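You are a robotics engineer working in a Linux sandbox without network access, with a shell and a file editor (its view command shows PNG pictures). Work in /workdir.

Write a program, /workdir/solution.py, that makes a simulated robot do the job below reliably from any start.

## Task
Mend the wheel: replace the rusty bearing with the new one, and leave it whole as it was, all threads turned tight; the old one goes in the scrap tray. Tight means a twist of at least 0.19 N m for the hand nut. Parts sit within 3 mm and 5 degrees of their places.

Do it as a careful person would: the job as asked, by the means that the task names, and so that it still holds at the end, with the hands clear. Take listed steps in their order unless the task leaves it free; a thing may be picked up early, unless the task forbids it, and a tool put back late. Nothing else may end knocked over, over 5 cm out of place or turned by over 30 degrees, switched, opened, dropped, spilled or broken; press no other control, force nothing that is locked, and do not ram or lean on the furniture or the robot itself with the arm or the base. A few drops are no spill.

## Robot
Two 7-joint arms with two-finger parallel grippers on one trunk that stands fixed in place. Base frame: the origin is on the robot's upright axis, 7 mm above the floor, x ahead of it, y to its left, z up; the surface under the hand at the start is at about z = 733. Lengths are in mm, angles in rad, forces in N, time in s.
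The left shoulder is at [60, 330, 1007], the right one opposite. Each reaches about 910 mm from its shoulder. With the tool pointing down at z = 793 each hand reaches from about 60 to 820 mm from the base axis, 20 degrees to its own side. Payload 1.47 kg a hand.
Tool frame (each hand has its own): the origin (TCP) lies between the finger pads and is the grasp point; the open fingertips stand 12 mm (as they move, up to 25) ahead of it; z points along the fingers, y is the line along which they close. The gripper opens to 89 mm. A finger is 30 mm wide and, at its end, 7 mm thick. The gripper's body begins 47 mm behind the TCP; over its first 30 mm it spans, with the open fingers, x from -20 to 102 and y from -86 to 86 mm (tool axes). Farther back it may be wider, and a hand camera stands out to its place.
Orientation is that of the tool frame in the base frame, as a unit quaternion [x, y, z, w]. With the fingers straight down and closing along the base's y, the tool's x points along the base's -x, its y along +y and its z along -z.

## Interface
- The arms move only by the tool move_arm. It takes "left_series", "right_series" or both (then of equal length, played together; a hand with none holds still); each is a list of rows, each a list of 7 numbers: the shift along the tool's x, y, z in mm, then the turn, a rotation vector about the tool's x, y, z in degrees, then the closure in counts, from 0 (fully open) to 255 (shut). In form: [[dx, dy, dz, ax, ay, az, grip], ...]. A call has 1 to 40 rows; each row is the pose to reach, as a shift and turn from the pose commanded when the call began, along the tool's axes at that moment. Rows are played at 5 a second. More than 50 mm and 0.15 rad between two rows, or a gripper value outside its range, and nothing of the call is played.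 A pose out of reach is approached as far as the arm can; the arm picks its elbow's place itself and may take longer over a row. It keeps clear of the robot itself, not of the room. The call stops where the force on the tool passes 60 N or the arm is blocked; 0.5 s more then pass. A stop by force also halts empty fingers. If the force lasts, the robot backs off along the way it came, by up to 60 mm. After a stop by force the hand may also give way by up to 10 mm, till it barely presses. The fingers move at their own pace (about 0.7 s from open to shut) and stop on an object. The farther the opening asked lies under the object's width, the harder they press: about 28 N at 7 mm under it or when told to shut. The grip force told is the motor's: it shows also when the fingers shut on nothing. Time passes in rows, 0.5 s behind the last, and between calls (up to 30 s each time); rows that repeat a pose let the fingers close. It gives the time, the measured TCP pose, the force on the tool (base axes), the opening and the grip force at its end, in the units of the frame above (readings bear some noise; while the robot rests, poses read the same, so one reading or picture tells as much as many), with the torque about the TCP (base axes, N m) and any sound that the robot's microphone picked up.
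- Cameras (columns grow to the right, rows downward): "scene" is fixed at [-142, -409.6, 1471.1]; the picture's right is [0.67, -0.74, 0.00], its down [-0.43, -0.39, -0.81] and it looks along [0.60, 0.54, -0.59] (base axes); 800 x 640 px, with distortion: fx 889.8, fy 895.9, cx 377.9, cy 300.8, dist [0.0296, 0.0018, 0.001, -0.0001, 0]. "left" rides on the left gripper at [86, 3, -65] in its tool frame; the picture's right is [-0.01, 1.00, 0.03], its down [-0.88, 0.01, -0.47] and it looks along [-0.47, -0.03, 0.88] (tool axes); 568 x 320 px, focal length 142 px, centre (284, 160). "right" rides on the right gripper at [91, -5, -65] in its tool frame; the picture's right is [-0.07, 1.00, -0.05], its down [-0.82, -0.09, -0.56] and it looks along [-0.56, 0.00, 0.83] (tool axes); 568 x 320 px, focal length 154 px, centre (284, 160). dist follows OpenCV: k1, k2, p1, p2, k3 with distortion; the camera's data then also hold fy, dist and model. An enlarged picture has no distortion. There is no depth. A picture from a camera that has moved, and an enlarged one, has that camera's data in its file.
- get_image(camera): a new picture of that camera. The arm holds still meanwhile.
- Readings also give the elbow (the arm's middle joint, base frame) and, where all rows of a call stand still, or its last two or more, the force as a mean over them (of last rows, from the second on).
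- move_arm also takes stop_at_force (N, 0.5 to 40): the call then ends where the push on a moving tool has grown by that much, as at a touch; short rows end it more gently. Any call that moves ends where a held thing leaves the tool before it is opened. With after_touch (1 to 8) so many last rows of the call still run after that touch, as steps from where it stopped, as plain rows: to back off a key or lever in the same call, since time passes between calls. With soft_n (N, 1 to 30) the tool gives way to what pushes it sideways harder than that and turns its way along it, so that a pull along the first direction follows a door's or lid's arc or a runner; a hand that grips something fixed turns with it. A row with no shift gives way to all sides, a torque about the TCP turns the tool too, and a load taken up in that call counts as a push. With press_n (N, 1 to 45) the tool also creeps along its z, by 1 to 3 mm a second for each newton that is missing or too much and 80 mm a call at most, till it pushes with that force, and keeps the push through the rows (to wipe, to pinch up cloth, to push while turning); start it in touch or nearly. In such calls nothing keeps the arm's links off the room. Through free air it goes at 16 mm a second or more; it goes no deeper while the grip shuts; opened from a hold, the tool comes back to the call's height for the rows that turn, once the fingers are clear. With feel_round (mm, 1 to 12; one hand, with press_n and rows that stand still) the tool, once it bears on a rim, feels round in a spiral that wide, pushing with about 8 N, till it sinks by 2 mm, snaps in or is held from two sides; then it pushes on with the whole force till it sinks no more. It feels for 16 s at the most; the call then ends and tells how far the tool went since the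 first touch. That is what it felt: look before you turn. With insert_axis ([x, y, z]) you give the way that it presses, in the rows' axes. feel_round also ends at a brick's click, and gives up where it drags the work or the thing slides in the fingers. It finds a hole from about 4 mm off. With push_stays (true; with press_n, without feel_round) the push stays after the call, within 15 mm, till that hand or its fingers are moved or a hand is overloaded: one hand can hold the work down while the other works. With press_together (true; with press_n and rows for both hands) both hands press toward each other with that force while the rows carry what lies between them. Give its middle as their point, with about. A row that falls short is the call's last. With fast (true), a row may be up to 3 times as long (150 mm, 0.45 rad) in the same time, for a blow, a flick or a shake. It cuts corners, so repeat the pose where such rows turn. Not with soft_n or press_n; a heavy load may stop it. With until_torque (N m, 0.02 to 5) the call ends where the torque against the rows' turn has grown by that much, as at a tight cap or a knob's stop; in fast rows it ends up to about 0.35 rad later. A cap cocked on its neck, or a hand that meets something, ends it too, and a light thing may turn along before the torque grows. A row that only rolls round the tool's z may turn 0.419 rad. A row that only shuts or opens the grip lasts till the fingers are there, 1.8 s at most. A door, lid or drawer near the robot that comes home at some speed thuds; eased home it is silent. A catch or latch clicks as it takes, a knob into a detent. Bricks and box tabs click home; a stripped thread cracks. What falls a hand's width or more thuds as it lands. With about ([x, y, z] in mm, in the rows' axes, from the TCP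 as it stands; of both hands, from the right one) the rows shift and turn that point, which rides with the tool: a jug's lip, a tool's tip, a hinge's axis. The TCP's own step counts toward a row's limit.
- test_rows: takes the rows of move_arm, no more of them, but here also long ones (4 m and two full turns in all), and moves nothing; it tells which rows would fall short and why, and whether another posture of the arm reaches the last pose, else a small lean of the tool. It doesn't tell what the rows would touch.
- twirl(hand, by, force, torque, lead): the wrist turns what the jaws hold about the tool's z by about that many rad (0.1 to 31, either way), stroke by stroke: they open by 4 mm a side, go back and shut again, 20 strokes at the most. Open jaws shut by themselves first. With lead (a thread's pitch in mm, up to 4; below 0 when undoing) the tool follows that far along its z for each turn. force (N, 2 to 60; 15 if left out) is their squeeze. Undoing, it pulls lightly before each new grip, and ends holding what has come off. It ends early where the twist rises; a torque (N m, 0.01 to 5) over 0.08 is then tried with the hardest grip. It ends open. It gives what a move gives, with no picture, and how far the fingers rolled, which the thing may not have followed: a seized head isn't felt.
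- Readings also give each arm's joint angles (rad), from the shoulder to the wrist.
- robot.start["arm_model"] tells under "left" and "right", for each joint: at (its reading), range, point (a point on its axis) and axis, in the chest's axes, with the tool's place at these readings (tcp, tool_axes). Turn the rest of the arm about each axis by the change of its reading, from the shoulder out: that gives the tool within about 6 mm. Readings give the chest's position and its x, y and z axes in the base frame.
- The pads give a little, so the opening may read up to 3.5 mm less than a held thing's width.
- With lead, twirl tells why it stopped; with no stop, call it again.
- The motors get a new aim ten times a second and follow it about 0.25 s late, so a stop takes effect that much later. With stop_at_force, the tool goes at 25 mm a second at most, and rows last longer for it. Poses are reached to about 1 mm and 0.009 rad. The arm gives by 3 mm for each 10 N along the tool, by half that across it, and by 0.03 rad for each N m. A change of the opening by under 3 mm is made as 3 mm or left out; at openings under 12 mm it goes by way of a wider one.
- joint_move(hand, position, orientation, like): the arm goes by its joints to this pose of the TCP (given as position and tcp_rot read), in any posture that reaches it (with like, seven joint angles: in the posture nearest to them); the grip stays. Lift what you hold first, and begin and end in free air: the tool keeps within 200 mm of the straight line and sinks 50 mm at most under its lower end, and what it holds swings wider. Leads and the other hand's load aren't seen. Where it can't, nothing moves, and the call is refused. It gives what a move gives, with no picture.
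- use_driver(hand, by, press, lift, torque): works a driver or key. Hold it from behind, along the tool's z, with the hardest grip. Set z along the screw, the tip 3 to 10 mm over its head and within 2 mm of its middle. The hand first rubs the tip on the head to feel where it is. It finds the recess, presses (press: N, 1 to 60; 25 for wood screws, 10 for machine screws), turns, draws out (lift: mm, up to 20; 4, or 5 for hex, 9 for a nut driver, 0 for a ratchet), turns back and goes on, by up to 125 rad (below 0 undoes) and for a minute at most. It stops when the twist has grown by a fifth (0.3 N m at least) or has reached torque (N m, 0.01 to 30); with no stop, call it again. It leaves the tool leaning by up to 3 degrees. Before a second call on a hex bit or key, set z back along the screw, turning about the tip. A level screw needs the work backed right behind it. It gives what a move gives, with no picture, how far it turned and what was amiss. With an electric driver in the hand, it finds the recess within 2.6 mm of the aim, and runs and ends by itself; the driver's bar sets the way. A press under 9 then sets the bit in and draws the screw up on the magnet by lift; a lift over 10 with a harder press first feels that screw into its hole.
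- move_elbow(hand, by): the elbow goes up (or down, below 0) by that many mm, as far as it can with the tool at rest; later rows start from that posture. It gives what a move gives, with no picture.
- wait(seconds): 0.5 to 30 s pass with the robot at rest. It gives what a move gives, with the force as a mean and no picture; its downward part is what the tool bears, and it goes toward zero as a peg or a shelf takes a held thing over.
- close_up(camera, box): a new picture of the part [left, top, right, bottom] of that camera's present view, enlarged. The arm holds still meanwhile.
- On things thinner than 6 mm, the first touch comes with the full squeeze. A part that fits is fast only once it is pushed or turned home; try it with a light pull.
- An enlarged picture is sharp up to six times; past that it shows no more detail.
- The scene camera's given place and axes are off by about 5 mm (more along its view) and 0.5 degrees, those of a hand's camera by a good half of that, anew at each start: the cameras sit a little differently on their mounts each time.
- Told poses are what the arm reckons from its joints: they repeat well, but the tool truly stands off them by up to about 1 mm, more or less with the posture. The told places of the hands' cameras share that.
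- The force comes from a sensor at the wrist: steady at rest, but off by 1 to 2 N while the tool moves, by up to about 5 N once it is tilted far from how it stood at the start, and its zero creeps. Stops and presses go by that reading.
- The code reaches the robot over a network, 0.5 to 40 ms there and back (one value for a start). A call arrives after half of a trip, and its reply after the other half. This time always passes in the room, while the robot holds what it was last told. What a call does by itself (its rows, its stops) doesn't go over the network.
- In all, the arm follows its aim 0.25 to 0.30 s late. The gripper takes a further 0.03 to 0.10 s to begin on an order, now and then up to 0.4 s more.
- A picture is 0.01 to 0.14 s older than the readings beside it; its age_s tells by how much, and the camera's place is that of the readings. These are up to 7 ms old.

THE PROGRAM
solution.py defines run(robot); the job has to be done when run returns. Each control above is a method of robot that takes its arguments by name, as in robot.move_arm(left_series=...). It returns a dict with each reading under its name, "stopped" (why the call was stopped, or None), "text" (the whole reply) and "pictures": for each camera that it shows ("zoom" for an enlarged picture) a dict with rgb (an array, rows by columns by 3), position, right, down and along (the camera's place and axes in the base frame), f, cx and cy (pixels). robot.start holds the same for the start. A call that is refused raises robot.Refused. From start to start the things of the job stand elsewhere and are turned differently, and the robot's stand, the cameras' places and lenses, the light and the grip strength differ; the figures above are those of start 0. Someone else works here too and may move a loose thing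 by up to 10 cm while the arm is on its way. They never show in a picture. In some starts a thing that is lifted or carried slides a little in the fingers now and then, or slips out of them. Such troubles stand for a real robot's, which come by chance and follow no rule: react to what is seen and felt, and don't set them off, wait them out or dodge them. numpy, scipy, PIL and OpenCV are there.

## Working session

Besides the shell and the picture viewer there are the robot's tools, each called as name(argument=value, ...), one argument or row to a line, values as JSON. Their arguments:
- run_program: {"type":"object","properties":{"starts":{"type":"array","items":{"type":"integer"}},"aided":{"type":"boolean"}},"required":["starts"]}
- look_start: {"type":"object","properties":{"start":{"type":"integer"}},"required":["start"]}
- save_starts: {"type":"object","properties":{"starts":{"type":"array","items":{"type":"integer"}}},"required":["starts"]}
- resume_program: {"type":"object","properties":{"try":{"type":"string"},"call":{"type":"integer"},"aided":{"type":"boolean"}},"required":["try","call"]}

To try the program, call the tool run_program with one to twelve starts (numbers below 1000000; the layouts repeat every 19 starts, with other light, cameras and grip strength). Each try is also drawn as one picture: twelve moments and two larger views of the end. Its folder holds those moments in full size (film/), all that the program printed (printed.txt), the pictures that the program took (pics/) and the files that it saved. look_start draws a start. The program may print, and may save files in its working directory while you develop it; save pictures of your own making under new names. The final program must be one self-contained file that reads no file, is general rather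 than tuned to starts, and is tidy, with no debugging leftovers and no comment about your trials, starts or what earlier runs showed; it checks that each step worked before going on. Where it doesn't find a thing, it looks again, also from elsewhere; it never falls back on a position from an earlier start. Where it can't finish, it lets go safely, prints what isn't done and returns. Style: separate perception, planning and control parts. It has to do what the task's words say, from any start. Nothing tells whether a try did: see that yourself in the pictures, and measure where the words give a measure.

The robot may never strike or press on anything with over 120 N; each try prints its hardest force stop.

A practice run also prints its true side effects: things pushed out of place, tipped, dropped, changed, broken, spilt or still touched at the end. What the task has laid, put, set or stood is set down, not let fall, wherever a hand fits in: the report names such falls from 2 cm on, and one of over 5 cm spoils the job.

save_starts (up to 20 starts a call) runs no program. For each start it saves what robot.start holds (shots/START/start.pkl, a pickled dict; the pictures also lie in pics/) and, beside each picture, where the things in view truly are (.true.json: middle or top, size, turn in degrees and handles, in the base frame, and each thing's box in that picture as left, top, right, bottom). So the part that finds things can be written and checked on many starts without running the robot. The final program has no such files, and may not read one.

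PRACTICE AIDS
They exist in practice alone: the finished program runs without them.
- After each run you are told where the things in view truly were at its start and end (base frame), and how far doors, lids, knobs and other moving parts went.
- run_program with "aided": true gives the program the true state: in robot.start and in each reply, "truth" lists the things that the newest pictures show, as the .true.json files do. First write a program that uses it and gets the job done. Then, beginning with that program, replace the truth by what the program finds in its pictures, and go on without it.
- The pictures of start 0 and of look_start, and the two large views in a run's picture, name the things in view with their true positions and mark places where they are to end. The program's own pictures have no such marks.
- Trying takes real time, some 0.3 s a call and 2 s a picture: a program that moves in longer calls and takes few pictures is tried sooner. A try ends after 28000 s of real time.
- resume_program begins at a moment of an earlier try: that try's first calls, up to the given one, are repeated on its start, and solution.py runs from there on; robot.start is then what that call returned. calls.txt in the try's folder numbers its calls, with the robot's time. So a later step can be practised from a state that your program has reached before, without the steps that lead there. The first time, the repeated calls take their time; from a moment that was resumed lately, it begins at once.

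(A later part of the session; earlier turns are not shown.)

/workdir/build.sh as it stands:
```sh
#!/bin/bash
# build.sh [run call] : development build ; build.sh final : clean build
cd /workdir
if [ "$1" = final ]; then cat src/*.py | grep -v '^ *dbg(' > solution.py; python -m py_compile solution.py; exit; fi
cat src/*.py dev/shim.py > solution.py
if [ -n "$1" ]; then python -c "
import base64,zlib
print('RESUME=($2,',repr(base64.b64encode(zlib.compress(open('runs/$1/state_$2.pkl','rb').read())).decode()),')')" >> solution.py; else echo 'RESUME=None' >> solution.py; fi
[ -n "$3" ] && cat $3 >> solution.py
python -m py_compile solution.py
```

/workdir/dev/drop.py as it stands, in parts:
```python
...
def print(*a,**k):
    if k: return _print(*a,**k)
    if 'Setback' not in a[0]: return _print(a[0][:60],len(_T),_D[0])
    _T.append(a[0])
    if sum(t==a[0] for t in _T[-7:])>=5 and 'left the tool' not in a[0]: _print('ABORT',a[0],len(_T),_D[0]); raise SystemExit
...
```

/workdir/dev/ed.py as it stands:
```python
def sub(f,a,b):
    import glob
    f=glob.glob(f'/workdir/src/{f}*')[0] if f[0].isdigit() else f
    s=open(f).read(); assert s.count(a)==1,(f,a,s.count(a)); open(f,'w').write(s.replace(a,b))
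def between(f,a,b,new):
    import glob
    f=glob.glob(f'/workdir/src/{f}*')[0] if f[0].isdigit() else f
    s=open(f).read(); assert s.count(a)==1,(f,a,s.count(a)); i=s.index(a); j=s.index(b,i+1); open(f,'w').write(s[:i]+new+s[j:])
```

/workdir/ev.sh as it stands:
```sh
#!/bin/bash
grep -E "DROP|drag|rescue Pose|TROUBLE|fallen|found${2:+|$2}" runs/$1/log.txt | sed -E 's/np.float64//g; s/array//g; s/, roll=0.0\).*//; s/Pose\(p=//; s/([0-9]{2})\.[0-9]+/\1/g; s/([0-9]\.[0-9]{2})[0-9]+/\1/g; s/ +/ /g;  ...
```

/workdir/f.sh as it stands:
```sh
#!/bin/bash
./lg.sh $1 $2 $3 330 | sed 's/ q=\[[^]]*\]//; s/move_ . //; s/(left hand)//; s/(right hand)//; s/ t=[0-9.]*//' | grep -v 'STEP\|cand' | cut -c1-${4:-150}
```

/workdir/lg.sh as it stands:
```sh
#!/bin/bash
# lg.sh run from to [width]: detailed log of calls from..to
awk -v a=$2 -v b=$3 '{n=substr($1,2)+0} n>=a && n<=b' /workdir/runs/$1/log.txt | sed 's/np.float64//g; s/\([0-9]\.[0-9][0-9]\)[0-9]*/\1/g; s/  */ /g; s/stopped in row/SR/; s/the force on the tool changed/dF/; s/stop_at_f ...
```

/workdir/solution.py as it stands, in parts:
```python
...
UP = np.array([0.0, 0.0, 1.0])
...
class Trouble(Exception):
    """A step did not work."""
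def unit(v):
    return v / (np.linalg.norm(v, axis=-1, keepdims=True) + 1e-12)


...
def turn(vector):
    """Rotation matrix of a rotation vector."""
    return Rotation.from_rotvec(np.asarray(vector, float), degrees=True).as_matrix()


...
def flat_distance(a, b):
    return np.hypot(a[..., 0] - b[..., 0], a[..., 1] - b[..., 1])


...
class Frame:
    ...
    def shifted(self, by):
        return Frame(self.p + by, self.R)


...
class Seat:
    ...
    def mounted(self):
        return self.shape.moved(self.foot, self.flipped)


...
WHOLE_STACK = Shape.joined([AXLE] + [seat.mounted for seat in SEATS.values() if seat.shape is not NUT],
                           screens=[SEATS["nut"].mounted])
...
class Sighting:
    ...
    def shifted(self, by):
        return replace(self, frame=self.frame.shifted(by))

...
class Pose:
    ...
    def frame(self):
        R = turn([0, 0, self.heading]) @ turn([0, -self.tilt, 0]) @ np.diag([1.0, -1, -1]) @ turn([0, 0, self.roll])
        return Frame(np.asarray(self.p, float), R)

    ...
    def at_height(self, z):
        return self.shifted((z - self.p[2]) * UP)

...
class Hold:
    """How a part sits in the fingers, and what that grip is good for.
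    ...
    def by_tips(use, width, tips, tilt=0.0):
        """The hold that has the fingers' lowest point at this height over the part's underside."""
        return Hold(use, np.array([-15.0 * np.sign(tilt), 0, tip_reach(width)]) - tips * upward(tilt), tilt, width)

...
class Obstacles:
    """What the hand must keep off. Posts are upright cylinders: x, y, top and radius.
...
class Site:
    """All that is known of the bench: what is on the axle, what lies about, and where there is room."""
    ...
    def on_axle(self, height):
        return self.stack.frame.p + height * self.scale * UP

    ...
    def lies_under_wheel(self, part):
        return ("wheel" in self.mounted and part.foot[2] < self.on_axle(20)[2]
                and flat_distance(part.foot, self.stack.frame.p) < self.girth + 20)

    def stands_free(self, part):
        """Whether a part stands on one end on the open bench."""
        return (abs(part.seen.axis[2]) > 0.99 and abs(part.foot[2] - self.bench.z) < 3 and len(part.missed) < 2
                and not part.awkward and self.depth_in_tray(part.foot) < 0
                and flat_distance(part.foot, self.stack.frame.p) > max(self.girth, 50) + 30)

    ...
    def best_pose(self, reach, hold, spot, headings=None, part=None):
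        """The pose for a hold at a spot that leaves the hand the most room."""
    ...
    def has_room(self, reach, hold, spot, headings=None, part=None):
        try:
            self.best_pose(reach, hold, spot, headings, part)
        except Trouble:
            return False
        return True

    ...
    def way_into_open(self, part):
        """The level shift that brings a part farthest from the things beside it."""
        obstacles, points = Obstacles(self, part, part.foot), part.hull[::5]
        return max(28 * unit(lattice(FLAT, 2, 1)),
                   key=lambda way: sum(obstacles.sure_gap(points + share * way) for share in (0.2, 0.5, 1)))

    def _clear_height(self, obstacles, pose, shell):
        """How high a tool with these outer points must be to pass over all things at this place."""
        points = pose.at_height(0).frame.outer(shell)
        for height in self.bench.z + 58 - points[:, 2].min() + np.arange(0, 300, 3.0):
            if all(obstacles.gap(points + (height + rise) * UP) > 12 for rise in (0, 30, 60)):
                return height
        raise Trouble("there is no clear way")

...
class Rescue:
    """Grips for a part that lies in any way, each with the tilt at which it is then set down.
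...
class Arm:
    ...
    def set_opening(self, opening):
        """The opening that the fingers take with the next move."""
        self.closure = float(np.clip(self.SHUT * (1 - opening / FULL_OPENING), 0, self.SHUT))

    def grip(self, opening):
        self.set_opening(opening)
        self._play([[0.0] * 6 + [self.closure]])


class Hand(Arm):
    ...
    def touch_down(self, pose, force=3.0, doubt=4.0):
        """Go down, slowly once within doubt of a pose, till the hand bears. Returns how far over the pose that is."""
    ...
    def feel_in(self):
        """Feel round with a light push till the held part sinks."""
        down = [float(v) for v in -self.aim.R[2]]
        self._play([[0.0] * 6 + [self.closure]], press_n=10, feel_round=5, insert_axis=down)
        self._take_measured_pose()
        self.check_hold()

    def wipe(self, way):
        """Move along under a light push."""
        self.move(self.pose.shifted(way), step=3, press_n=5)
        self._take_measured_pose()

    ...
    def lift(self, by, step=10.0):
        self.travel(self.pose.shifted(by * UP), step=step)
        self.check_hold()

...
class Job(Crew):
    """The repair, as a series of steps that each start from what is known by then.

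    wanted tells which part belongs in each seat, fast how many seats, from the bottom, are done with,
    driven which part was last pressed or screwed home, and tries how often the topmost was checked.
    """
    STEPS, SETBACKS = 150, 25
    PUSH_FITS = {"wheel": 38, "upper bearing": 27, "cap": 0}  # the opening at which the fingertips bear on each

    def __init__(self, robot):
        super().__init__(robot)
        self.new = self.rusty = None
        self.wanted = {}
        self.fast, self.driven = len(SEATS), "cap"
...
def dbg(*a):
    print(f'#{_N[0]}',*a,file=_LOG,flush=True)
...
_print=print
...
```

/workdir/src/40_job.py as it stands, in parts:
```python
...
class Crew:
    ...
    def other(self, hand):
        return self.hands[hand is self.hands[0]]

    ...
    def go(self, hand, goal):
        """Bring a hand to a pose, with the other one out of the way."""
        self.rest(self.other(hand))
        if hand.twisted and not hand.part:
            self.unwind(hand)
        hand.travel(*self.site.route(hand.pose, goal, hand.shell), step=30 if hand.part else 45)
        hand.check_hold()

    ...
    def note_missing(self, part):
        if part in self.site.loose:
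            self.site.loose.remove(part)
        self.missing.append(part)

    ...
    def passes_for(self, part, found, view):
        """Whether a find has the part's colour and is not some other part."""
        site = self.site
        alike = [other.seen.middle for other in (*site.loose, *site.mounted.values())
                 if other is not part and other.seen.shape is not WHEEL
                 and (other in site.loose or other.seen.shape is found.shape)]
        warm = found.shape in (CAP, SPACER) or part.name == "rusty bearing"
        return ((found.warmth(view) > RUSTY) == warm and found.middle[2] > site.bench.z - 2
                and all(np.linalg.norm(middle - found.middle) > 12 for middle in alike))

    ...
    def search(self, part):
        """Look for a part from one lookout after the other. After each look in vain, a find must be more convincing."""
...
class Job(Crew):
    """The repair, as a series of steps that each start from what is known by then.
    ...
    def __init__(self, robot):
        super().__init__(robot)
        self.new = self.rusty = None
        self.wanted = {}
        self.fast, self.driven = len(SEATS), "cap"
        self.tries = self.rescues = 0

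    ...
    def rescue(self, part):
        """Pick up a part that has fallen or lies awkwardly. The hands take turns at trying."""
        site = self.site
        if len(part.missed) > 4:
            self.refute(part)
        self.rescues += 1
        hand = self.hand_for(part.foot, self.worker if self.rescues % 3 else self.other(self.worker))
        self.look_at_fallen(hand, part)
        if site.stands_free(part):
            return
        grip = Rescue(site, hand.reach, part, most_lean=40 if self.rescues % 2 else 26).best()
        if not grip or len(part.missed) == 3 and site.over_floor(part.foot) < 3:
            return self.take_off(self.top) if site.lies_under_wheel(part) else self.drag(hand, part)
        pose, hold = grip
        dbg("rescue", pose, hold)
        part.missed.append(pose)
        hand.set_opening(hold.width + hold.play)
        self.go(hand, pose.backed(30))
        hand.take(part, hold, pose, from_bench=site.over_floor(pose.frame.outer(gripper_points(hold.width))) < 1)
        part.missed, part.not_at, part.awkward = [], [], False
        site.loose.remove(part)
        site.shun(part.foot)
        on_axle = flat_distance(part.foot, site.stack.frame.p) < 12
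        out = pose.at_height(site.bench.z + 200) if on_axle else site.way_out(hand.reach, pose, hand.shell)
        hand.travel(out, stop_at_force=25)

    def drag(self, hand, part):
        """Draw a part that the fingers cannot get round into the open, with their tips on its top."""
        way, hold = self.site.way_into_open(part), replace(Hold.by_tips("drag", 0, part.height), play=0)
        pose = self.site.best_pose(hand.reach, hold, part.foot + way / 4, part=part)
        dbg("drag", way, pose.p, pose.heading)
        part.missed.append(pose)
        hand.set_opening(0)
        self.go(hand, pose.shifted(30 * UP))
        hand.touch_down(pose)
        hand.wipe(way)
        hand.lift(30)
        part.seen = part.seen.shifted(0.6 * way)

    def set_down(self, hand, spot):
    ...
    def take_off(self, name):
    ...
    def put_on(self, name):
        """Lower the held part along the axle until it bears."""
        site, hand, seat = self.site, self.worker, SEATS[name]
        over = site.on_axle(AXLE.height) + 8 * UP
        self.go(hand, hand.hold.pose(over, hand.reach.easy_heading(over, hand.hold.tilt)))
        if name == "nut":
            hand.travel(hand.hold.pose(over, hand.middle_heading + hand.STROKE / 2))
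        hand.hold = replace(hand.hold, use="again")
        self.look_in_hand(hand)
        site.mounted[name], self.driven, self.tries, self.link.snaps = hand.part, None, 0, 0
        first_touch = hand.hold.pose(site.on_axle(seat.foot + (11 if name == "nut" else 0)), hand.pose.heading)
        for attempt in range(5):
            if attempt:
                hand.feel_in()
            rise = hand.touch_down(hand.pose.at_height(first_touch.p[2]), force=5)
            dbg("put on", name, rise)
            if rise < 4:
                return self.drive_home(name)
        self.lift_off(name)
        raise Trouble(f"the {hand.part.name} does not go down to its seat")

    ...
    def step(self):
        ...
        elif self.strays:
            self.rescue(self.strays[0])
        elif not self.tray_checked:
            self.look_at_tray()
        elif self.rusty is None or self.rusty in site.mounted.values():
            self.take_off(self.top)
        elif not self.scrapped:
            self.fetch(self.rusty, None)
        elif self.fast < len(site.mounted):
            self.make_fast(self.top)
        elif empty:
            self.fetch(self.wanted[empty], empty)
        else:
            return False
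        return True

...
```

```bash
cd /workdir && python - <<'EOF'
import glob,re,numpy as np
for f in sorted(glob.glob('/workdir/runs/0[234]*/log.txt')):
    L=open(f).read().split('\n')
    i=next((i for i,l in enumerate(L) if 'seat upper bearing' in l),None)
    if i is None: continue
    j=next((j for j in range(i,len(L)) if 'STEP' in L[j] or 'TROUBLE' in L[j] or 'DROP' in L[j]),None)
    if j is None: continue
    F=[float(re.search(r'F=\[[^,]*,[^,]*, ([-0-9.]+)\]',l)[1]) for l in L[i:j+4] if 'F=[' in l]
    if min(F)-F[0]<-2.6: print(f.split('/')[3],F,L[j][:30])
EOF
ls runs/*/log.txt | wc -l; for d in runs/037*; do echo $d; cut -c1-170 $d/printed.txt; done | head -30
```

```text
032_start112 [-0.6, -0.3, -0.2, -0.3, -0.1, -5.2, -5.2, -1.1, -1.0] #173 STEP t= 215.8
032_start113 [0.6, 0.3, 0.3, 0.4, 1.9, -3.9, -3.9, -0.3, -0.5] #183 STEP t= 219.8
032_start115 [0.2, 0.4, 0.3, 0.0, 3.7, -7.3, -1.6, -1.3, -1.3] #184 STEP t= 225.5
032_start116 [0.0, 0.6, -0.1, -0.1, 0.8, -5.3, -5.5, -0.5, -0.7] #176 STEP t= 209.2
032_start119 [-0.1, 0.0, -0.3, 0.3, -0.1, -8.4, -6.0, -14.3, -14.8, -2.0, -0.9] #199 STEP t= 236.9
032_start122 [0.3, -0.1, -0.2, -0.3, -0.3, -6.7, -6.6, -1.3, -1.1] #187 STEP t= 220.6
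033_start116 [0.2, 0.1, 0.1, 0.1, 2.6, -4.2, -1.3, -0.8, -0.8] #178 STEP t= 211.8
033_start125 [-0.2, -0.1, 0.1, -0.2, 0.3, -6.2, -7.6, -0.6, -0.8] #183 STEP t= 226.9
033_start126 [0.9, 0.1, 0.1, 0.4, 1.7, -7.8, -0.8, 0.6, 0.4] #178 STEP t= 208.6
033_start127 [0.1, -0.1, -0.1, 0.0, 3.8, -3.9, -3.6, -1.1, -1.2] #206 STEP t= 232.2
034_start116 [0.2, -0.1, 0.4, 0.0, 2.6, -4.9, -1.3, -0.9, -1.1] #178 STEP t= 208.7
034_start128 [0.3, 0.3, 0.3, 0.5, 0.5, -7.0, -8.3, -0.5, -0.3] #209 STEP t= 242.6
034_start130 [0.6, 0.2, 0.1, 0.3, 0.7, -3.9, -4.1, -0.5, -0.4] #168 STEP t= 203.1
034_start131 [-0.4, 0.0, 0.0, 0.2, 0.1, -4.8, -4.7, -0.7, -0.7] #170 STEP t= 212.9
034_start132 [0.0, -0.1, 0.0, 0.2, 0.1, -4.5, -4.5, -0.7, -0.7] #178 STEP t= 222.8
034_start133 [0.1, 0.1, 0.2, 0.3, 7.0, -5.1, -5.0, -0.6, -0.3] #188 STEP t= 217.9
034_start134 [0.0, 0.0, 0.2, 0.5, 0.7, -4.7, -4.5, -0.4, -0.6] #187 STEP t= 224.0
034_start135 [0.3, 0.1, -0.2, 0.2, 3.5, -4.3, -1.5, -0.6, -0.3] #182 STEP t= 208.5
034_start136 [0.0, -0.3, 0.2, 0.0, 3.6, -3.3, -3.6, -0.7, -0.6] #193 STEP t= 221.6
034_start138 [0.2, 0.2, 0.2, 0.2, 0.1, -7.0, -7.1, -0.7, -0.9] #196 STEP t= 225.6
034_start139 [-0.2, 0.1, -0.3, -0.1, -0.1, -5.1, -5.1, -1.2, -0.2] #174 STEP t= 215.1
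034_start140 [0.2, 0.2, 0.3, 0.3, 4.9, -4.9, -4.4, -0.7, -0.7] #178 STEP t= 213.6
167
runs/037_start153
! nut is not where it seemed to be
! washer met something on its way down
! rusty bearing met something on its way down
! fingers shut to 0 mm, not 42
! rusty bearing is not where it seemed to be
! rusty bearing met something on its way down
! rusty bearing met something on its way down
! rusty bearing met something on its way down
! rusty bearing met something on its way down
! rusty bearing met something on its way down
! rusty bearing met something on its way down
! rusty bearing met something on its way down
! rusty bearing met something on its way down
! rusty bearing met something on its way down
! rusty bearing met something on its way down
! rusty bearing met something on its way down
! rusty bearing met something on its way down
! rusty bearing met something on its way down
! rusty bearing met something on its way down
! rusty bearing met something on its way down
! rusty bearing met something on its way down
! rusty bearing met something on its way down
! rusty bearing met something on its way down
! rusty bearing met something on its way down
! rusty bearing met something on its way down
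Not done: the rusty bearing is not in the scrap tray; the new be
runs/037_start156
!re is no room for the hand
!re is no room for the hand
```

```bash
cd /workdir && ./f.sh 034_start130 160 169 120; for d in runs/035*; do echo $d; cut -c1-150 $d/printed.txt; done | head -24
```

```text
#161 seat upper bearing [ 0. 0. -0.28] lean 0.0 0.95 warmth 1.09
#162 p=[587.7 45.4 883. ] h=-28.5 tl=0.1 F=[-0.5,0.1,0.6] Mz=0.01 o=54.8 
#163 p=[588. 45.3 870.3] h=-28.5 tl=0.1 F=[-0.3,-0.1,0.2] Mz=0.01 o=54.8 {'saf': 5} 
#164 p=[587.6 45.4 865.4] h=-28.5 tl=0.1 F=[-0.2,0.0,0.1] Mz=0.01 o=54.8 {'saf': 5} 
#165 p=[587.3 45.2 865.4] h=-27.9 tl=0.1 F=[-0.2,0.0,0.3] Mz=-0.07 o=40.0 
#166 p=[586.9 45.3 865.9] h=-27.9 tl=0.1 F=[-1.9,0.8,0.7] Mz=0.04 o=40.0 {'saf': 6} ['SR 2 : dF']
#167 p=[588.1 44.9 869.2] h=-14.7 tl=-0.5 F=[-1.8,0.7,-3.9] Mz=0.01 o=40.0 
#168 p=[588.2 44.7 921.7] h=-14.7 tl=-0.3 F=[-0.2,-0.1,-4.1] Mz=0.0 o=40.0 {'saf': 6} 
#169 p=[432.2 -58.2 820.4] h=-76.5 tl=-0.3 F=[-0.2,-0.1,-0.5] Mz=0.01 o=40.0 
#169 set down rusty bearing [432.18 -58.74 745.5 ] -76.23
runs/035_start135
slow 0.0:-4.1 0.7:-5.4 3.6:-4.6 3.7:-7.4 6.0:-6.9 6.0:-8.6 6.0:-12.7 8.5:-11.7 18.8:-0.6 26.0:-1.1 | 8.9:-0.2 0.1:0.1 0.2:0.4
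fast 15.3:-1.1 18.4:-0.8 25.5:-1.1 | 10.6:-4.8 -0.2:-2.4 -0.1:-4.8
saf -0.1:-0.6* -0.1:-0.5* 2.2:2.6* 15.9:-1.0 22.4:-1.0 | -0.2:-0.2 -0.4:-0.5 -0.4:-2.0
twist 0.9:-5.1 17.9:-0.4 25.1:-1.2 | 3.2:0.2 -0.5:-0.6 -0.5:-1.9
fast 15.1:-1.0 17.7:-0.7 25.2:-0.8 | 2.8:0.2 -0.4:0.0 -0.4:-1.5
slow -0.4:-2.8 -0.4:-5.9 -0.4:-7.4 3.0:-5.8 6.5:-2.0 8.5:-2.2 9.2:-2.4 11.2:-2.0 18.0:-0.8 24.8:-0.7 | 2.7:0.4 -0.5:-0.1 -0.5:-1.6
runs/035_start136
slow 0.0:-1.7 0.0:-6.4 0.3:-9.0 7.6:-0.5 7.0:-0.7 8.1:-0.8 9.9:-1.1 9.9:-2.4 17.7:-0.3 24.8:-0.6 | 12.0:-0.6 -2.8:-1.7 0.6:-0.3
fast 15.6:-0.1 17.9:-0.8 25.4:-0.7 | -2.6:0.7 -2.6:0.5 -2.6:-3.3
saf 13.8:-1.1 17.3:-0.7 23.6:-0.7 | -2.5:0.7 -2.5:0.7 -2.5:-3.2
twist 1.0:-3.6 17.1:-0.6 23.8:-1.1 | -1.9:0.3 -1.9:-0.3 -1.8:-3.7
fast 11.8:-3.8 16.1:-2.9 22.8:-3.9 | -1.8:-1.7 -1.8:-2.9 -0.4:-3.7
slow 0.4:-4.2 2.4:-4.4 3.2:-4.4 4.5:-4.5 6.5:-4.2 8.0:-4.0 9.4:-4.2 10.6:-4.2 17.2:-3.6 24.2:-3.7 | -1.8:-1.9 -1.7:-3.4 -1.3:-3.1
```

```bash
cd /workdir && python - <<'EOF'
import glob,re,numpy as np,collections
for name in ('upper bearing','lower bearing','wheel'):
  n=0
  print('==',name)
  for f in sorted(glob.glob('/workdir/runs/0[34]*/log.txt')):
    out=[]
    for l in open(f):
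        m=re.search('put on '+name+r' ([-0-9.e]+)',l)
        if m: out.append('%.1f'%float(m[1]))
        m=re.search('seat '+name+r' \[ *\S+ +\S+ +([-0-9.]+)',l)
        if m and out: out.append('s%.1f'%float(m[1]))
    if out:
        n+=1
        if len(out)>2 and (name!='upper bearing' or len(out)>3 or float(out[0])>4): print(f.split('/')[3].replace('_start','/'),*out,end=' | ')
  print(n)
EOF
```

```text
== upper bearing
031/105 5.4 3.3 s0.2 | 031/121 4.9 3.1 s1.1 | 031/123 4.9 0.8 s0.8 | 031/124 15.9 -0.4 s-0.3 | 031/137 7.8 0.2 s-0.2 | 032/113 4.4 2.0 s1.1 | 032/116 4.2 1.9 s-0.1 | 032/122 5.5 3.7 s-0.9 | 033/125 5.7 3.0 s-0.4 | 034/116 4.7 1.5 s-1.1 | 034/128 4.5 1.0 s1.6 s0.3 | 034/131 6.3 1.3 s3.1 s0.4 | 034/133 4.1 -1.0 s0.7 | 034/134 4.8 2.7 s3.6 s-0.5 | 034/135 15.7 -1.0 s-0.9 | 034/139 5.1 3.3 s-0.1 | 036/149 4.5 1.8 s3.3 s-0.0 | 036/151 15.0 -1.3 s-0.1 | 038/153 -0.1 s-0.6 s-0.4 3.3 s0.7 | 038/157 5.6 2.1 s2.6 s1.0 s1.4 5.6 2.7 s1.1 | 039/161 4.3 0.6 s0.6 | 040/158 4.1 -0.8 s0.4 | 041/165 4.9 1.9 s3.7 s0.2 | 041/168 5.5 1.0 s0.6 | 041/170 16.5 1.2 s0.7 | 043/206 5.1 2.9 s3.4 s0.9 | 60
== lower bearing
031/121 62.4 47.4 40.0 32.4 -0.5 s-0.5 | 031/124 60.3 21.7 8.3 -0.5 s-0.6 | 031/129 59.8 56.0 -0.2 s0.1 | 034/139 65.0 -1.3 s-1.2 | 039/158 58.6 53.8 50.2 36.8 -0.8 s-0.4 | 039/161 4.7 -1.4 s-0.6 | 043/205 55.4 47.6 -0.8 s-0.5 | 24
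== wheel
031/105 4.6 2.0 s1.1 s-0.5 | 031/121 4.3 0.9 s0.8 s-1.2 | 034/139 5.1 1.4 s0.4 s-0.0 | 25
```

```bash
cd /workdir && cat > /tmp/e2.py <<'EOF'
exec(open('/workdir/dev/ed.py').read())
sub('21','''    def _clear_height(self''','''    def drag_pose(self, reach, part, way):
        """The pose with the shut fingertips on that side of a part's top to which it is to be drawn, or None."""
        for tilt, share in ((0, 0.3), (0, 0.7), (0, 1.05), (30, 0.7), (45, 0.7)):
            hold = replace(Hold.by_tips("drag", 0, part.height, tilt), play=0)
            spot = part.foot + share * part.radius * unit(way)
            if self.has_room(reach, hold, spot, None, part):
                return self.best_pose(reach, hold, spot, None, part)
        return None

    def _clear_height(self''')
sub('40','''        site = self.site
        if len(part.missed) > 4:
''','''        site = self.site
        if len(part.missed) > 3 and site.lies_under_wheel(part):
            return self.uncover()
        if len(part.missed) > 4:
''')
sub('40','''            return self.take_off(self.top) if site.lies_under_wheel(part) else self.drag(hand, part)
''','''            return self.make_room(hand, part)
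''')
between('40','''    def drag(self, hand, part):''','''        dbg("drag"''','''    def make_room(self, hand, part):
        """Draw a part that the fingers cannot get round into the open, or else take away what is over it."""
        way = self.site.way_into_open(part)
        for each in (hand, self.other(hand)):
            pose = self.site.drag_pose(each.reach, part, way)
            if pose:
                return self.drag(each, part, pose, way)
        if not self.site.lies_under_wheel(part):
            raise Trouble(f"no hand gets at the {part.name}")
        self.uncover()

    def uncover(self):
        """Take the next part off the stack, to get under the wheel. A bearing that was pressed in stays in the hub."""
        if self.top == "upper bearing" and self.scrapped:
            self.in_hub = self.site.mounted.pop(self.top)
        self.take_off(self.top)

    def drag(self, hand, part, pose, way):
''')
sub('40','''        self.new = self.rusty = None
''','''        self.new = self.rusty = self.in_hub = None
''')
sub('40','''        elif self.fast < len(site.mounted):
''','''        elif self.in_hub and empty == "upper bearing":
            site.mounted[empty], self.in_hub = self.in_hub, None
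        elif self.fast < len(site.mounted):
''')
sub('40','''        for attempt in range(5):
            if attempt:
                hand.feel_in()
            rise = hand.touch_down(hand.pose.at_height(first_touch.p[2]), force=5)
            dbg("put on", name, rise)
            if rise < 4:
''','''        rises = []
        while len(rises) < 5 or rises[-1] < rises[-3] - 3:
            if rises:
                hand.feel_in()
            rises.append(hand.touch_down(hand.pose.at_height(first_touch.p[2]), force=5))
            dbg("put on", name, rises[-1])
            if rises[-1] < 4:
''')
sub('40','''"""Lower the held part along the axle until it bears."""''','''"""Lower the held part along the axle until it bears. Where it catches, feel it on for as long as it sinks."""''')
EOF
python /tmp/e2.py; grep -n "def make_room" -A34 src/40_job.py
cat > dev/under.py <<'EOF'
# ---- dev: washer, nut and cap are pushed under the wheel before they are put on ----
_DONE=[]; _rng=np.random.default_rng(); _pu=Job.pick_up; _dp=Site.drag_pose; _b=Rescue.best
def _pu2(self,hand,part,use):
    site=self.site
    _pu(self,hand,part,use)
    if not hand.part or use not in ('washer','nut','cap') or use in _DONE: return
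    _DONE.append(use)
    hold=replace(Hold.by_tips("drag",0,part.height),play=0); O=site.on_axle(0); O[2]=site.bench.z
    for a in _rng.permutation(np.arange(0,360,10)):
        d=turn(a*UP)[:,0]; spot=O+118*d; H=np.array([a*1.0])
        ob=Obstacles(site); posts=np.vstack([ob.known,ob.unknown])
        if (flat_distance(spot,posts)-posts[:,3]).min()<part.radius+3 or not site.has_room(hand.reach,hand.hold,spot): continue
        tip=spot+(part.radius+8)*d
        h=next((h for h in self.hands if site.has_room(h.reach,hold,tip,H) and site.has_room(h.reach,hold,O+99*d,H)),None)
        if h: break
    else: return
    self.set_down(hand,spot)
    pose=site.best_pose(h.reach,hold,tip,H,part=part)
    h.set_opening(0); self.go(h,pose.shifted(40*UP)); h.grip(0); h.touch_down(pose)
    h.wipe(O+99*d-tip); h.lift(50); dbg('DROP under',part.name,a)
    self.note_missing(part)
    if use=='washer' and _rng.random()<0.35:
        _print('forced uncover')
        Rescue.best=lambda r: None if 'wheel' in r.site.mounted and r.part is part and r.site.lies_under_wheel(part) else _b(r)
        Site.drag_pose=lambda s,r,p,w: None if p is part and s.lies_under_wheel(p) else _dp(s,r,p,w)
Job.pick_up=_pu2; MAXCALLS=1500
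EOF
./build.sh; cat dev/under.py >> solution.py; python -m py_compile solution.py
```

```text
351:    def make_room(self, hand, part):
352-        """Draw a part that the fingers cannot get round into the open, or else take away what is over it."""
353-        way = self.site.way_into_open(part)
354-        for each in (hand, self.other(hand)):
355-            pose = self.site.drag_pose(each.reach, part, way)
356-            if pose:
357-                return self.drag(each, part, pose, way)
358-        if not self.site.lies_under_wheel(part):
359-            raise Trouble(f"no hand gets at the {part.name}")
360-        self.uncover()
361-
362-    def uncover(self):
363-        """Take the next part off the stack, to get under the wheel. A bearing that was pressed in stays in the hub."""
364-        if self.top == "upper bearing" and self.scrapped:
365-            self.in_hub = self.site.mounted.pop(self.top)
366-        self.take_off(self.top)
367-
368-    def drag(self, hand, part, pose, way):
369-        dbg("drag", way, pose.p, pose.heading)
370-        part.missed.append(pose)
371-        hand.set_opening(0)
372-        self.go(hand, pose.shifted(30 * UP))
373-        hand.touch_down(pose)
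374-        hand.wipe(way)
375-        hand.lift(30)
376-        part.seen = part.seen.shifted(0.6 * way)
377-
378-    def set_down(self, hand, spot):
379-        part, pose = hand.part, self.site.best_pose(hand.reach, hand.hold, spot)
380-        self.site.shun(spot)
381-        self.go(hand, pose.shifted(40 * UP))
382-        dbg("set down", part.name, spot, pose.heading)
383-        if all(hand.touch_down(pose, force) > hand.hold.sag for force in (3, 6.5)):
384-            hand.hold = replace(hand.hold, sag=hand.tool.p[2] - pose.p[2] + 3)
385-            raise Trouble(f"the {part.name} met something on its way down")
```

run_program(
  starts=[172,173,176,179,182,183,185,187],
)

```text
start 172: the program ran to its end; ended at 851 s after 609 calls; force stops 0; side effects: none; picture: runs/044_start172/film.png
truly, at the start (base frame, mm): tyred wheel middle [505.0, 116.0, 810.0], turned -96.0 degrees; bearing middle [361.0, -77.0, 742.0], turned 98.0 degrees; thrust washer middle [505.0, 116.0, 846.0], turned -96.0 degrees; hand nut middle [505.0, 116.0, 855.0], turned -96.0 degrees; axle cap middle [505.0, 116.0, 871.0], turned -96.0 degrees; rusty bearing middle [505.0, 116.0, 834.0], turned -96.0 degrees; scrap tray top [464.0, -34.0, 736.0], turned 1.0 degrees; scrap tray middle [464.0, -34.0, 748.0], turned 1.0 degrees; wood block middle [386.0, 271.0, 739.0], turned -148.0 degrees
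truly, at the end (base frame, mm): tyred wheel middle [506.0, 115.0, 810.0], turned -96.0 degrees; bearing middle [505.0, 116.0, 834.0], turned 26.0 degrees; thrust washer middle [505.0, 116.0, 846.0], turned 178.0 degrees; hand nut middle [505.0, 116.0, 855.0], turned 51.0 degrees; axle cap middle [505.0, 116.0, 871.0], turned -132.0 degrees; rusty bearing middle [471.0, -30.0, 746.0], turned -162.0 degrees; scrap tray top [464.0, -34.0, 736.0], turned 1.0 degrees; wood block middle [386.0, 271.0, 739.0], turned -148.0 degrees; touch-up caddy middle [512.0, 583.0, 756.0], turned -110.0 degrees
forced uncover
The wheel is mended.

start 173: the program ran to its end; ended at 1474 s after 984 calls; force stops 0; side effects: none; picture: runs/044_start173/film.png
truly, at the start (base frame, mm): 
truly, at the end (base frame, mm): tyred wheel middle [613.0, 7.0, 816.0], turned -134.0 degrees; bearing middle [613.0, 7.0, 840.0], turned 65.0 degrees; thrust washer middle [613.0, 7.0, 851.0], turned 100.0 degrees; hand nut middle [613.0, 7.0, 860.0], turned -24.0 degrees; axle cap middle [613.0, 7.0, 876.0], turned -147.0 degrees; rusty bearing middle [540.0, -107.0, 755.0], turned 94.0 degrees; scrap tray top [542.0, -107.0, 745.0], turned 19.0 degrees
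truly, parts that move: light switch rocker turns from -7 (shut) to 7 (open) degrees: 7 at the start, 7 to 7 on the way, 7 at the end
! left  14 (left hand): the held thing left the tool; the comman
! washer is not where it seemed to be
! left  1 (left hand): the held thing left the tool; the command
! right  5 (right hand): the held thing left the tool; the comma
! nut is not where it seemed to be
The wheel is mended.

start 176: the program ran to its end; ended at 2193 s after 1501 calls; force stops 0; side effects: hub wheel is still touched; picture: runs/044_start176/film.png
truly, at the start (base frame, mm): tyred wheel middle [564.0, 67.0, 819.0], turned -95.0 degrees; bearing middle [413.0, -165.0, 750.0], turned 129.0 degrees; thrust washer middle [564.0, 67.0, 856.0], turned -95.0 degrees; hand nut middle [564.0, 67.0, 865.0], turned -95.0 degrees; axle cap middle [564.0, 67.0, 882.0], turned -95.0 degrees; rusty bearing middle [564.0, 67.0, 844.0], turned -95.0 degrees; scrap tray top [409.0, 1.0, 744.0], turned 48.0 degrees; scrap tray middle [409.0, 1.0, 754.0], turned 48.0 degrees; wood block middle [491.0, 156.0, 748.0], turned -96.0 degrees
truly, at the end (base frame, mm): 
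forced uncover
! left  6 (left hand): the held thing left the tool; the command
! left  7 (left hand): the held thing left the tool; the command
CALL CAP

start 179: the program ran to its end; ended at 750 s after 536 calls; force stops 0; side effects: none; picture: runs/044_start179/film.png
truly, at the start (base frame, mm): tyred wheel middle [501.0, 9.0, 813.0], turned -86.0 degrees; bearing middle [298.0, -112.0, 746.0], turned -54.0 degrees; thrust washer middle [501.0, 9.0, 848.0], turned -86.0 degrees; hand nut middle [501.0, 9.0, 857.0], turned -86.0 degrees; axle cap middle [501.0, 9.0, 873.0], turned -86.0 degrees; scrap tray top [496.0, -147.0, 740.0], turned -37.0 degrees; wood block middle [428.0, 100.0, 744.0], turned -105.0 degrees; scrap tray middle [496.0, -147.0, 751.0], turned -37.0 degrees
truly, at the end (base frame, mm): 
forced uncover
! nut met something on its way down
The wheel is mended.

start 182: the program ran to its end; ended at 1001 s after 653 calls; force stops 0; side effects: none; picture: runs/044_start182/film.png
truly, at the start (base frame, mm): tyred wheel middle [534.0, 43.0, 813.0], turned -88.0 degrees; bearing middle [455.0, -111.0, 744.0], turned 128.0 degrees; thrust washer middle [534.0, 43.0, 850.0], turned -88.0 degrees; hand nut middle [534.0, 43.0, 859.0], turned -88.0 degrees; axle cap middle [534.0, 43.0, 876.0], turned -88.0 degrees; rusty bearing middle [534.0, 43.0, 838.0], turned -88.0 degrees; scrap tray top [559.0, -99.0, 738.0], turned 97.0 degrees; scrap tray middle [559.0, -99.0, 748.0], turned 97.0 degrees; wood block middle [428.0, 192.0, 741.0], turned -55.0 degrees; leaflet middle [739.0, 69.0, 867.0], turned -96.0 degrees
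truly, at the end (base frame, mm): 
forced uncover
The wheel is mended.

start 183: the program ran to its end; ended at 747 s after 541 calls; force stops 0; side effects: none; picture: runs/044_start183/film.png
truly, at the start (base frame, mm): tyred wheel middle [536.0, 79.0, 823.0], turned -93.0 degrees; bearing middle [395.0, -51.0, 755.0], turned 73.0 degrees; thrust washer middle [536.0, 79.0, 858.0], turned -93.0 degrees; hand nut middle [536.0, 79.0, 867.0], turned -93.0 degrees; axle cap middle [536.0, 79.0, 884.0], turned -93.0 degrees; rusty bearing middle [536.0, 79.0, 847.0], turned -93.0 degrees; scrap tray top [531.0, -95.0, 750.0], turned -140.0 degrees; scrap tray middle [531.0, -95.0, 761.0], turned -140.0 degrees; wood block middle [480.0, 195.0, 761.0], turned -70.0 degrees
truly, at the end (base frame, mm): 
The wheel is mended.

start 185: the program ran to its end; ended at 1333 s after 895 calls; force stops 0; side effects: none; picture: runs/044_start185/film.png
truly, at the start (base frame, mm): tyred wheel middle [494.0, -10.0, 818.0], turned -95.0 degrees; bearing middle [316.0, -115.0, 749.0], turned 50.0 degrees; thrust washer middle [494.0, -10.0, 855.0], turned -95.0 degrees; hand nut middle [494.0, -10.0, 864.0], turned -95.0 degrees; axle cap middle [494.0, -10.0, 881.0], turned -95.0 degrees; scrap tray top [486.0, -137.0, 744.0], turned 78.0 degrees; wood block middle [355.0, 88.0, 756.0], turned 86.0 degrees; scrap tray middle [486.0, -137.0, 756.0], turned 78.0 degrees; leaflet middle [686.0, -79.0, 873.0], turned -91.0 degrees
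truly, at the end (base frame, mm): 
forced uncover
The wheel is mended.

start 187: the program ran to its end; ended at 768 s after 517 calls; force stops 0; side effects: none; picture: runs/044_start187/film.png
truly, at the start (base frame, mm): tyred wheel middle [588.0, 45.0, 815.0], turned -129.0 degrees; bearing middle [490.0, 136.0, 750.0], turned 76.0 degrees; thrust washer middle [588.0, 45.0, 850.0], turned -129.0 degrees; hand nut middle [588.0, 45.0, 858.0], turned -129.0 degrees; axle cap middle [588.0, 45.0, 874.0], turned -129.0 degrees; rusty bearing middle [588.0, 45.0, 839.0], turned -129.0 degrees; scrap tray top [434.0, -57.0, 745.0], turned 104.0 degrees; scrap tray middle [434.0, -57.0, 755.0], turned 104.0 degrees; wood block middle [586.0, 247.0, 748.0], turned -178.0 degrees; leaflet middle [758.0, -117.0, 888.0], turned -128.0 degrees
truly, at the end (base frame, mm): tyred wheel middle [588.0, 45.0, 815.0], turned -129.0 degrees; bearing middle [588.0, 45.0, 839.0], turned 93.0 degrees; thrust washer middle [588.0, 46.0, 850.0], turned 14.0 degrees; hand nut middle [588.0, 45.0, 858.0], turned 124.0 degrees; axle cap middle [588.0, 45.0, 874.0], turned -164.0 degrees; rusty bearing middle [433.0, -58.0, 754.0], turned -177.0 degrees; scrap tray top [434.0, -57.0, 745.0], turned 104.0 degrees; door middle [325.0, -920.0, 1000.0], turned to 0.0 degrees (shut 0.0, open 100.0)
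truly, parts that move: door turns from 0 (shut) to 100 (open) degrees: 0 at the start, 0 to 0 on the way, 0 at the end
The wheel is mended.
```

```bash
cd /workdir; ./ev.sh 044_start176 "seat wheel|set down" | head -42; for s in 172 179 182 183 185 187; do echo "== $s"; ./ev.sh 044_start$s "seat wheel" | grep -v "new bearing" | awk '{printf "%s%s ", $2, ($2=="DROP"?":"$4:"")}'; echo; done
```

```text
#82 found new bearing [ 410 -162 750] [0. 0. 1.] 0.84
#94 set down cap [591 197 741. ] 45
#175 set down nut [541 247 741. ] -9.72
#188 set down washer [621 267 741. ] -146
#201 set down rusty bearing [407 0.72 745. ] -43
#262 set down washer [603 -44 741. ] -84
#272 DROP under washer 290
#278 found washer [589 -12 742] [0. 0. 1.] 0.88
#288 fallen washer [588 -11 743] [ 0.02 -0.04 1. ] 0.8 3
#291 seat wheel [0. 0. 0.48] lean 0.9 0.73 warmth -0.07
#318 fallen washer [588 -11 742] [-0.02 -0.01 1. ] 0.82 3
#321 seat wheel [0. 0. 0.52] lean 1.1 0.73 warmth -0.07
#351 fallen washer [590 -10 743] [-0.01 0.02 1. ] 0.82 3
#356 seat wheel [0. 0. 0.76] lean 0.9 0.74 warmth -0.07
#384 fallen washer [588 -11 743] [-0. 0.01 1. ] 0.8 3
#387 seat wheel [0. 0. 0.51] lean 0.7 0.75 warmth -0.07
#415 fallen washer [588 -12 745] [-0. 0.01 1. ] 0.77 3
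#418 seat wheel [0. 0. 0.81] lean 0.9 0.75 warmth -0.07
#447 fallen washer [590 -10 742] [-0. 0.01 1. ] 0.78 3
#451 seat wheel [0. 0. 0.77] lean 0.9 0.73 warmth -0.08
#479 fallen washer [588 -12 744] [-0.02 0.02 1. ] 0.78 3
#482 seat wheel [0. 0. 0.22] lean 0.7 0.78 warmth -0.07
#509 fallen washer [588 -11 743] [ 0.03 -0.04 1. ] 0.8 3
#512 seat wheel [0. 0. 0.34] lean 0.6 0.78 warmth -0.07
#540 fallen washer [590 -10 742] [-0.03 0.02 1. ] 0.83 3
#544 seat wheel [0. 0. 0.22] lean 0.5 0.77 warmth -0.07
#572 fallen washer [588 -11 743 ] [-0.03 -0.05 1. ] 0.78 3
#575 seat wheel [0. 0. 0.36] lean 0.6 0.77 warmth -0.07
#580 TROUBLE the left arm did not get there: stopped in row 6 (left hand): the held thing 
#592 fallen washer [588 -11 743] [-0.02 -0.04 1. ] 0.8 3
#595 seat wheel [0. 0. 0.46] lean 0.5 0.76 warmth -0.07
#623 fallen washer [590 -10 741] [-0. 0.01 1. ] 0.81 3
#627 seat wheel [0. 0. 0.6] lean 1.0 0.73 warmth -0.07
#654 fallen washer [588 -11 743 ] [-0.01 0. 1. ] 0.82 3
#657 seat wheel [0. 0. 0.4] lean 0.6 0.77 warmth -0.07
#684 fallen washer [588 -11 743] [-0.01 0.01 1. ] 0.81 3
#687 seat wheel [0. 0. 0.23] lean 0.6 0.76 warmth -0.08
#715 fallen washer [590 -10 740] [0. 0. 1.] 0.79 3
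#719 seat wheel [0. 0. 0.4] lean 0.6 0.76 warmth -0.05
#746 fallen washer [588 -11 742] [-0.02 -0.01 1. ] 0.84 3
#749 seat wheel [0. 0. 0.56] lean 0.8 0.75 warmth -0.07
#776 fallen washer [588 -11 743] [-0. -0. 1.] 0.83 3
== 172
DROP:washer found fallen seat fallen rescue DROP:nut found fallen rescue DROP:cap found fallen rescue 
== 179
DROP:washer found fallen seat fallen rescue TROUBLE DROP:cap found fallen rescue 
== 182
DROP:washer found fallen rescue DROP:nut found fallen rescue DROP:cap found fallen rescue 
== 183
DROP:washer found fallen rescue DROP:nut found fallen rescue DROP:cap found fallen rescue 
== 185
DROP:washer found fallen seat fallen rescue DROP:nut found fallen rescue DROP:cap found fallen rescue 
== 187
DROP:washer found fallen drag fallen rescue DROP:nut found fallen rescue DROP:cap found fallen rescue 
```

```bash
cd /workdir && ./ev.sh 044_start173 | head -44
```

```text
#89 found new bearing [438 130 751] [0. 0. 1.] 0.86
#249 TROUBLE the left arm did not get there: stopped in row 14 (left hand): the held thing
#258 found washer [682 66 743] [0. 0. 1.] 0.71
#268 fallen washer [663 52 742] [0.74 0.65 0.15] 0.06 3
#268 TROUBLE the washer is not where it seemed to be 
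#290 found washer [569 67 743] [0. 0. 1.] 0.96
#302 fallen washer [569 69 743] [ 0. -0. 1.] 0.95 3
#302 rescue ([569, 81, 766]), heading=-91, tilt=60
#308 TROUBLE the left arm did not get there: stopped in row 1 (left hand): the held thing 
#317 found washer [555 79 743] [0. 0. 1.] 0.96
#329 fallen washer [553 81 743] [ 0.01 -0.01 1. ] 0.89 3
#329 rescue ([557, 77, 768]), heading=133, tilt=-20
#336 TROUBLE the right arm did not get there: stopped in row 5 (right hand): the held thin
#345 found washer [536 90 743] [0. 0. 1.] 0.93
#357 fallen washer [536 92 742] [-0.01 -0. 1. ] 0.84 3
#357 rescue ([533, 104, 764]), heading=100, tilt=0
#407 DROP under nut 50
#493 found nut [562 15 751 ] [ 0.67 -0.64 0.37] 0.36
#505 fallen nut [563 12 754] [ 0.69 -0.72 -0.02] 0.27 3
#505 TROUBLE the nut is not where it seemed to be 
#781 found nut [663 63 747] [0. 0. 1.] 0.62
#793 fallen nut [662 64 747] [ 0. -0.01 1. ] 0.6 3
#793 rescue ([665, 70, 769]), heading=-114, tilt=45
#931 DROP under cap 150
#937 found cap [544 45 751] [0. 0. 1.] 0.96
#947 fallen cap [544 47 751] [0.02 0.01 1. ] 0.97 3
#947 rescue ([530 , 46, 770]), heading=-176, tilt=-20
```

```bash
cd /workdir && python - <<'EOF'
exec(open('/workdir/dev/ed.py').read())
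sub('21','''self.stack.frame.p) > max(self.girth, 50) + 30)''','''self.stack.frame.p) > WHOLE_STACK.radius * self.scale + 30)''')
sub('21','''"""Whether a part stands on one end on the open bench."""''','''"""Whether a part stands on one end on the open bench, clear of where the wheel belongs."""''')
sub('40','''    driven which part was last pressed or screwed home, and tries how often the topmost was checked.
''','''    driven which part was last pressed or screwed home, tries how often the topmost was checked,
    and in_hub which bearing has left the axle together with the wheel.
''')
EOF
grep -n "nut met" -B12 runs/044_start179/log.txt | sed 's/ q=\[[^]]*\]//; s/ \+/ /g' | cut -c1-190 | grep -v STEP | tail -11
./build.sh; sed 's/_rng.random()<0.35/True/' dev/under.py >> solution.py
```

```text
362-#370 standing nut [372.76 18.92 743.61] [ 1.02 0.12 -0. ] 1.0 0.58 warmth 0.18
363-#371 move_ l t=499.2 p=[372.8 19.1 791.1] h=-155.0 tl=-0.1 F=[-0.3, -0.3, -0.4] Mz=0.0 o=50.0 
364-#372 move_ l t=500.6 p=[371.9 18.7 769.7] h=-155.0 tl=-0.2 F=[-0.5, -0.5, -0.1] Mz=0.0 o=50.0 {'stop_at_force': 5} 
365-#373 move_ l t=501.8 p=[372.8 18.9 764.5] h=-155.0 tl=-0.1 F=[-0.5, -0.3, -0.1] Mz=0.0 o=50.0 {'stop_at_force': 5} 
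366-#374 move_ l t=502.7 p=[372.8 18.9 764.5] h=-155.0 tl=-0.1 F=[-0.4, -0.6, -0.3] Mz=0.0 o=35.2 
367-#375 move_ l t=504.1 p=[372.5 18.5 795. ] h=-155.0 tl=-0.2 F=[-0.5, -0.4, -1.2] Mz=0.0 o=35.2 
368-#376 move_ l t=506.4 p=[440.9 -92.7 803.7] h=-128.0 tl=-0.1 F=[-0.5, -0.3, -1.5] Mz=0.0 o=35.2 
369-#376 set down nut [440.93 -93.54 737.4 ] -128.0387890502876
370-#377 move_ l t=508.2 p=[441.5 -93.2 782. ] h=-128.0 tl=0.1 F=[-0.1, 0.0, 0.6] Mz=0.01 o=35.2 {'stop_at_force': 3} ['stopped in row 1 (left hand): dF']
371-#378 move_ l t=509.3 p=[441.1 -94. 782. ] h=-128.0 tl=-0.0 F=[-0.4, -0.7, -0.6] Mz=-0.01 o=35.2 {'stop_at_force': 6.5} ['stopped in row 1 (left hand): dF']
372:#378 TROUBLE the nut met something on its way down 
```

run_program(
  starts=[176,174],
)

```text
start 176: the program ran to its end; ended at 1077 s after 809 calls; force stops 0; side effects: none; picture: runs/045_start176/film.png
truly, at the start (base frame, mm): tyred wheel middle [564.0, 67.0, 819.0], turned -95.0 degrees; bearing middle [413.0, -165.0, 750.0], turned 129.0 degrees; thrust washer middle [564.0, 67.0, 856.0], turned -95.0 degrees; hand nut middle [564.0, 67.0, 865.0], turned -95.0 degrees; axle cap middle [564.0, 67.0, 882.0], turned -95.0 degrees; rusty bearing middle [564.0, 67.0, 844.0], turned -95.0 degrees; scrap tray top [409.0, 1.0, 744.0], turned 48.0 degrees; scrap tray middle [409.0, 1.0, 754.0], turned 48.0 degrees; wood block middle [491.0, 156.0, 748.0], turned -96.0 degrees
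truly, at the end (base frame, mm): tyred wheel middle [564.0, 68.0, 819.0], turned 153.0 degrees; bearing middle [564.0, 67.0, 844.0], turned -153.0 degrees; thrust washer middle [565.0, 66.0, 856.0], turned 146.0 degrees; hand nut middle [564.0, 67.0, 865.0], turned 150.0 degrees; axle cap middle [564.0, 67.0, 882.0], turned -95.0 degrees; rusty bearing middle [394.0, 7.0, 754.0], turned -109.0 degrees; scrap tray top [397.0, 7.0, 744.0], turned 52.0 degrees; touch-up caddy middle [536.0, 552.0, 766.0], turned -98.0 degrees
forced uncover
The wheel is mended.

start 174: the program ran to its end; ended at 1642 s after 1397 calls; force stops 0; side effects: hub wheel on the floor; picture: runs/045_start174/film.png
truly, at the start (base frame, mm): bearing middle [390.0, -25.0, 742.0], turned 157.0 degrees; tyred wheel middle [613.0, 33.0, 809.0], turned -133.0 degrees; bearing middle [613.0, 33.0, 833.0], turned -133.0 degrees; thrust washer middle [613.0, 33.0, 844.0], turned -133.0 degrees; hand nut middle [613.0, 33.0, 854.0], turned 49.0 degrees; axle cap middle [613.0, 33.0, 870.0], turned -133.0 degrees; scrap tray top [516.0, 100.0, 736.0], turned -51.0 degrees; scrap tray middle [516.0, 100.0, 748.0], turned -51.0 degrees
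truly, at the end (base frame, mm): 
truly, parts that move: door turns from 0 (shut) to 100 (open) degrees: 0 at the start, 0 to 0 on the way, 0 at the end
! left  10 (left hand): the held thing left the tool; the comman
! new bearing is not where it seemed to be
forced uncover
Setback: a finger met something beside the washer
Setback: a finger met something beside the washer
! washer is not where it seemed to be
! wheel has slid in the fingers
! wheel has left the fingers
!re is nothing to bear on
! upper bearing is not on the axle
Setback: a finger met something beside the upper bearing
Setback: a finger met something beside the upper bearing
Setback: a finger met something beside the upper bearing
! wheel is not on the axle
!re is nothing to bear on
! wheel is not on the axle
! left arm cannot go on
!re is nothing to bear on
! wheel is not on the axle
!re is nothing to bear on
! wheel is not on the axle
!re is nothing to bear on
! wheel is not on the axle
! left arm cannot go on
!re is no free place on the bench
!re is no free place on the bench
Not done: the wheel is not fast in its place; the upper bearing
```

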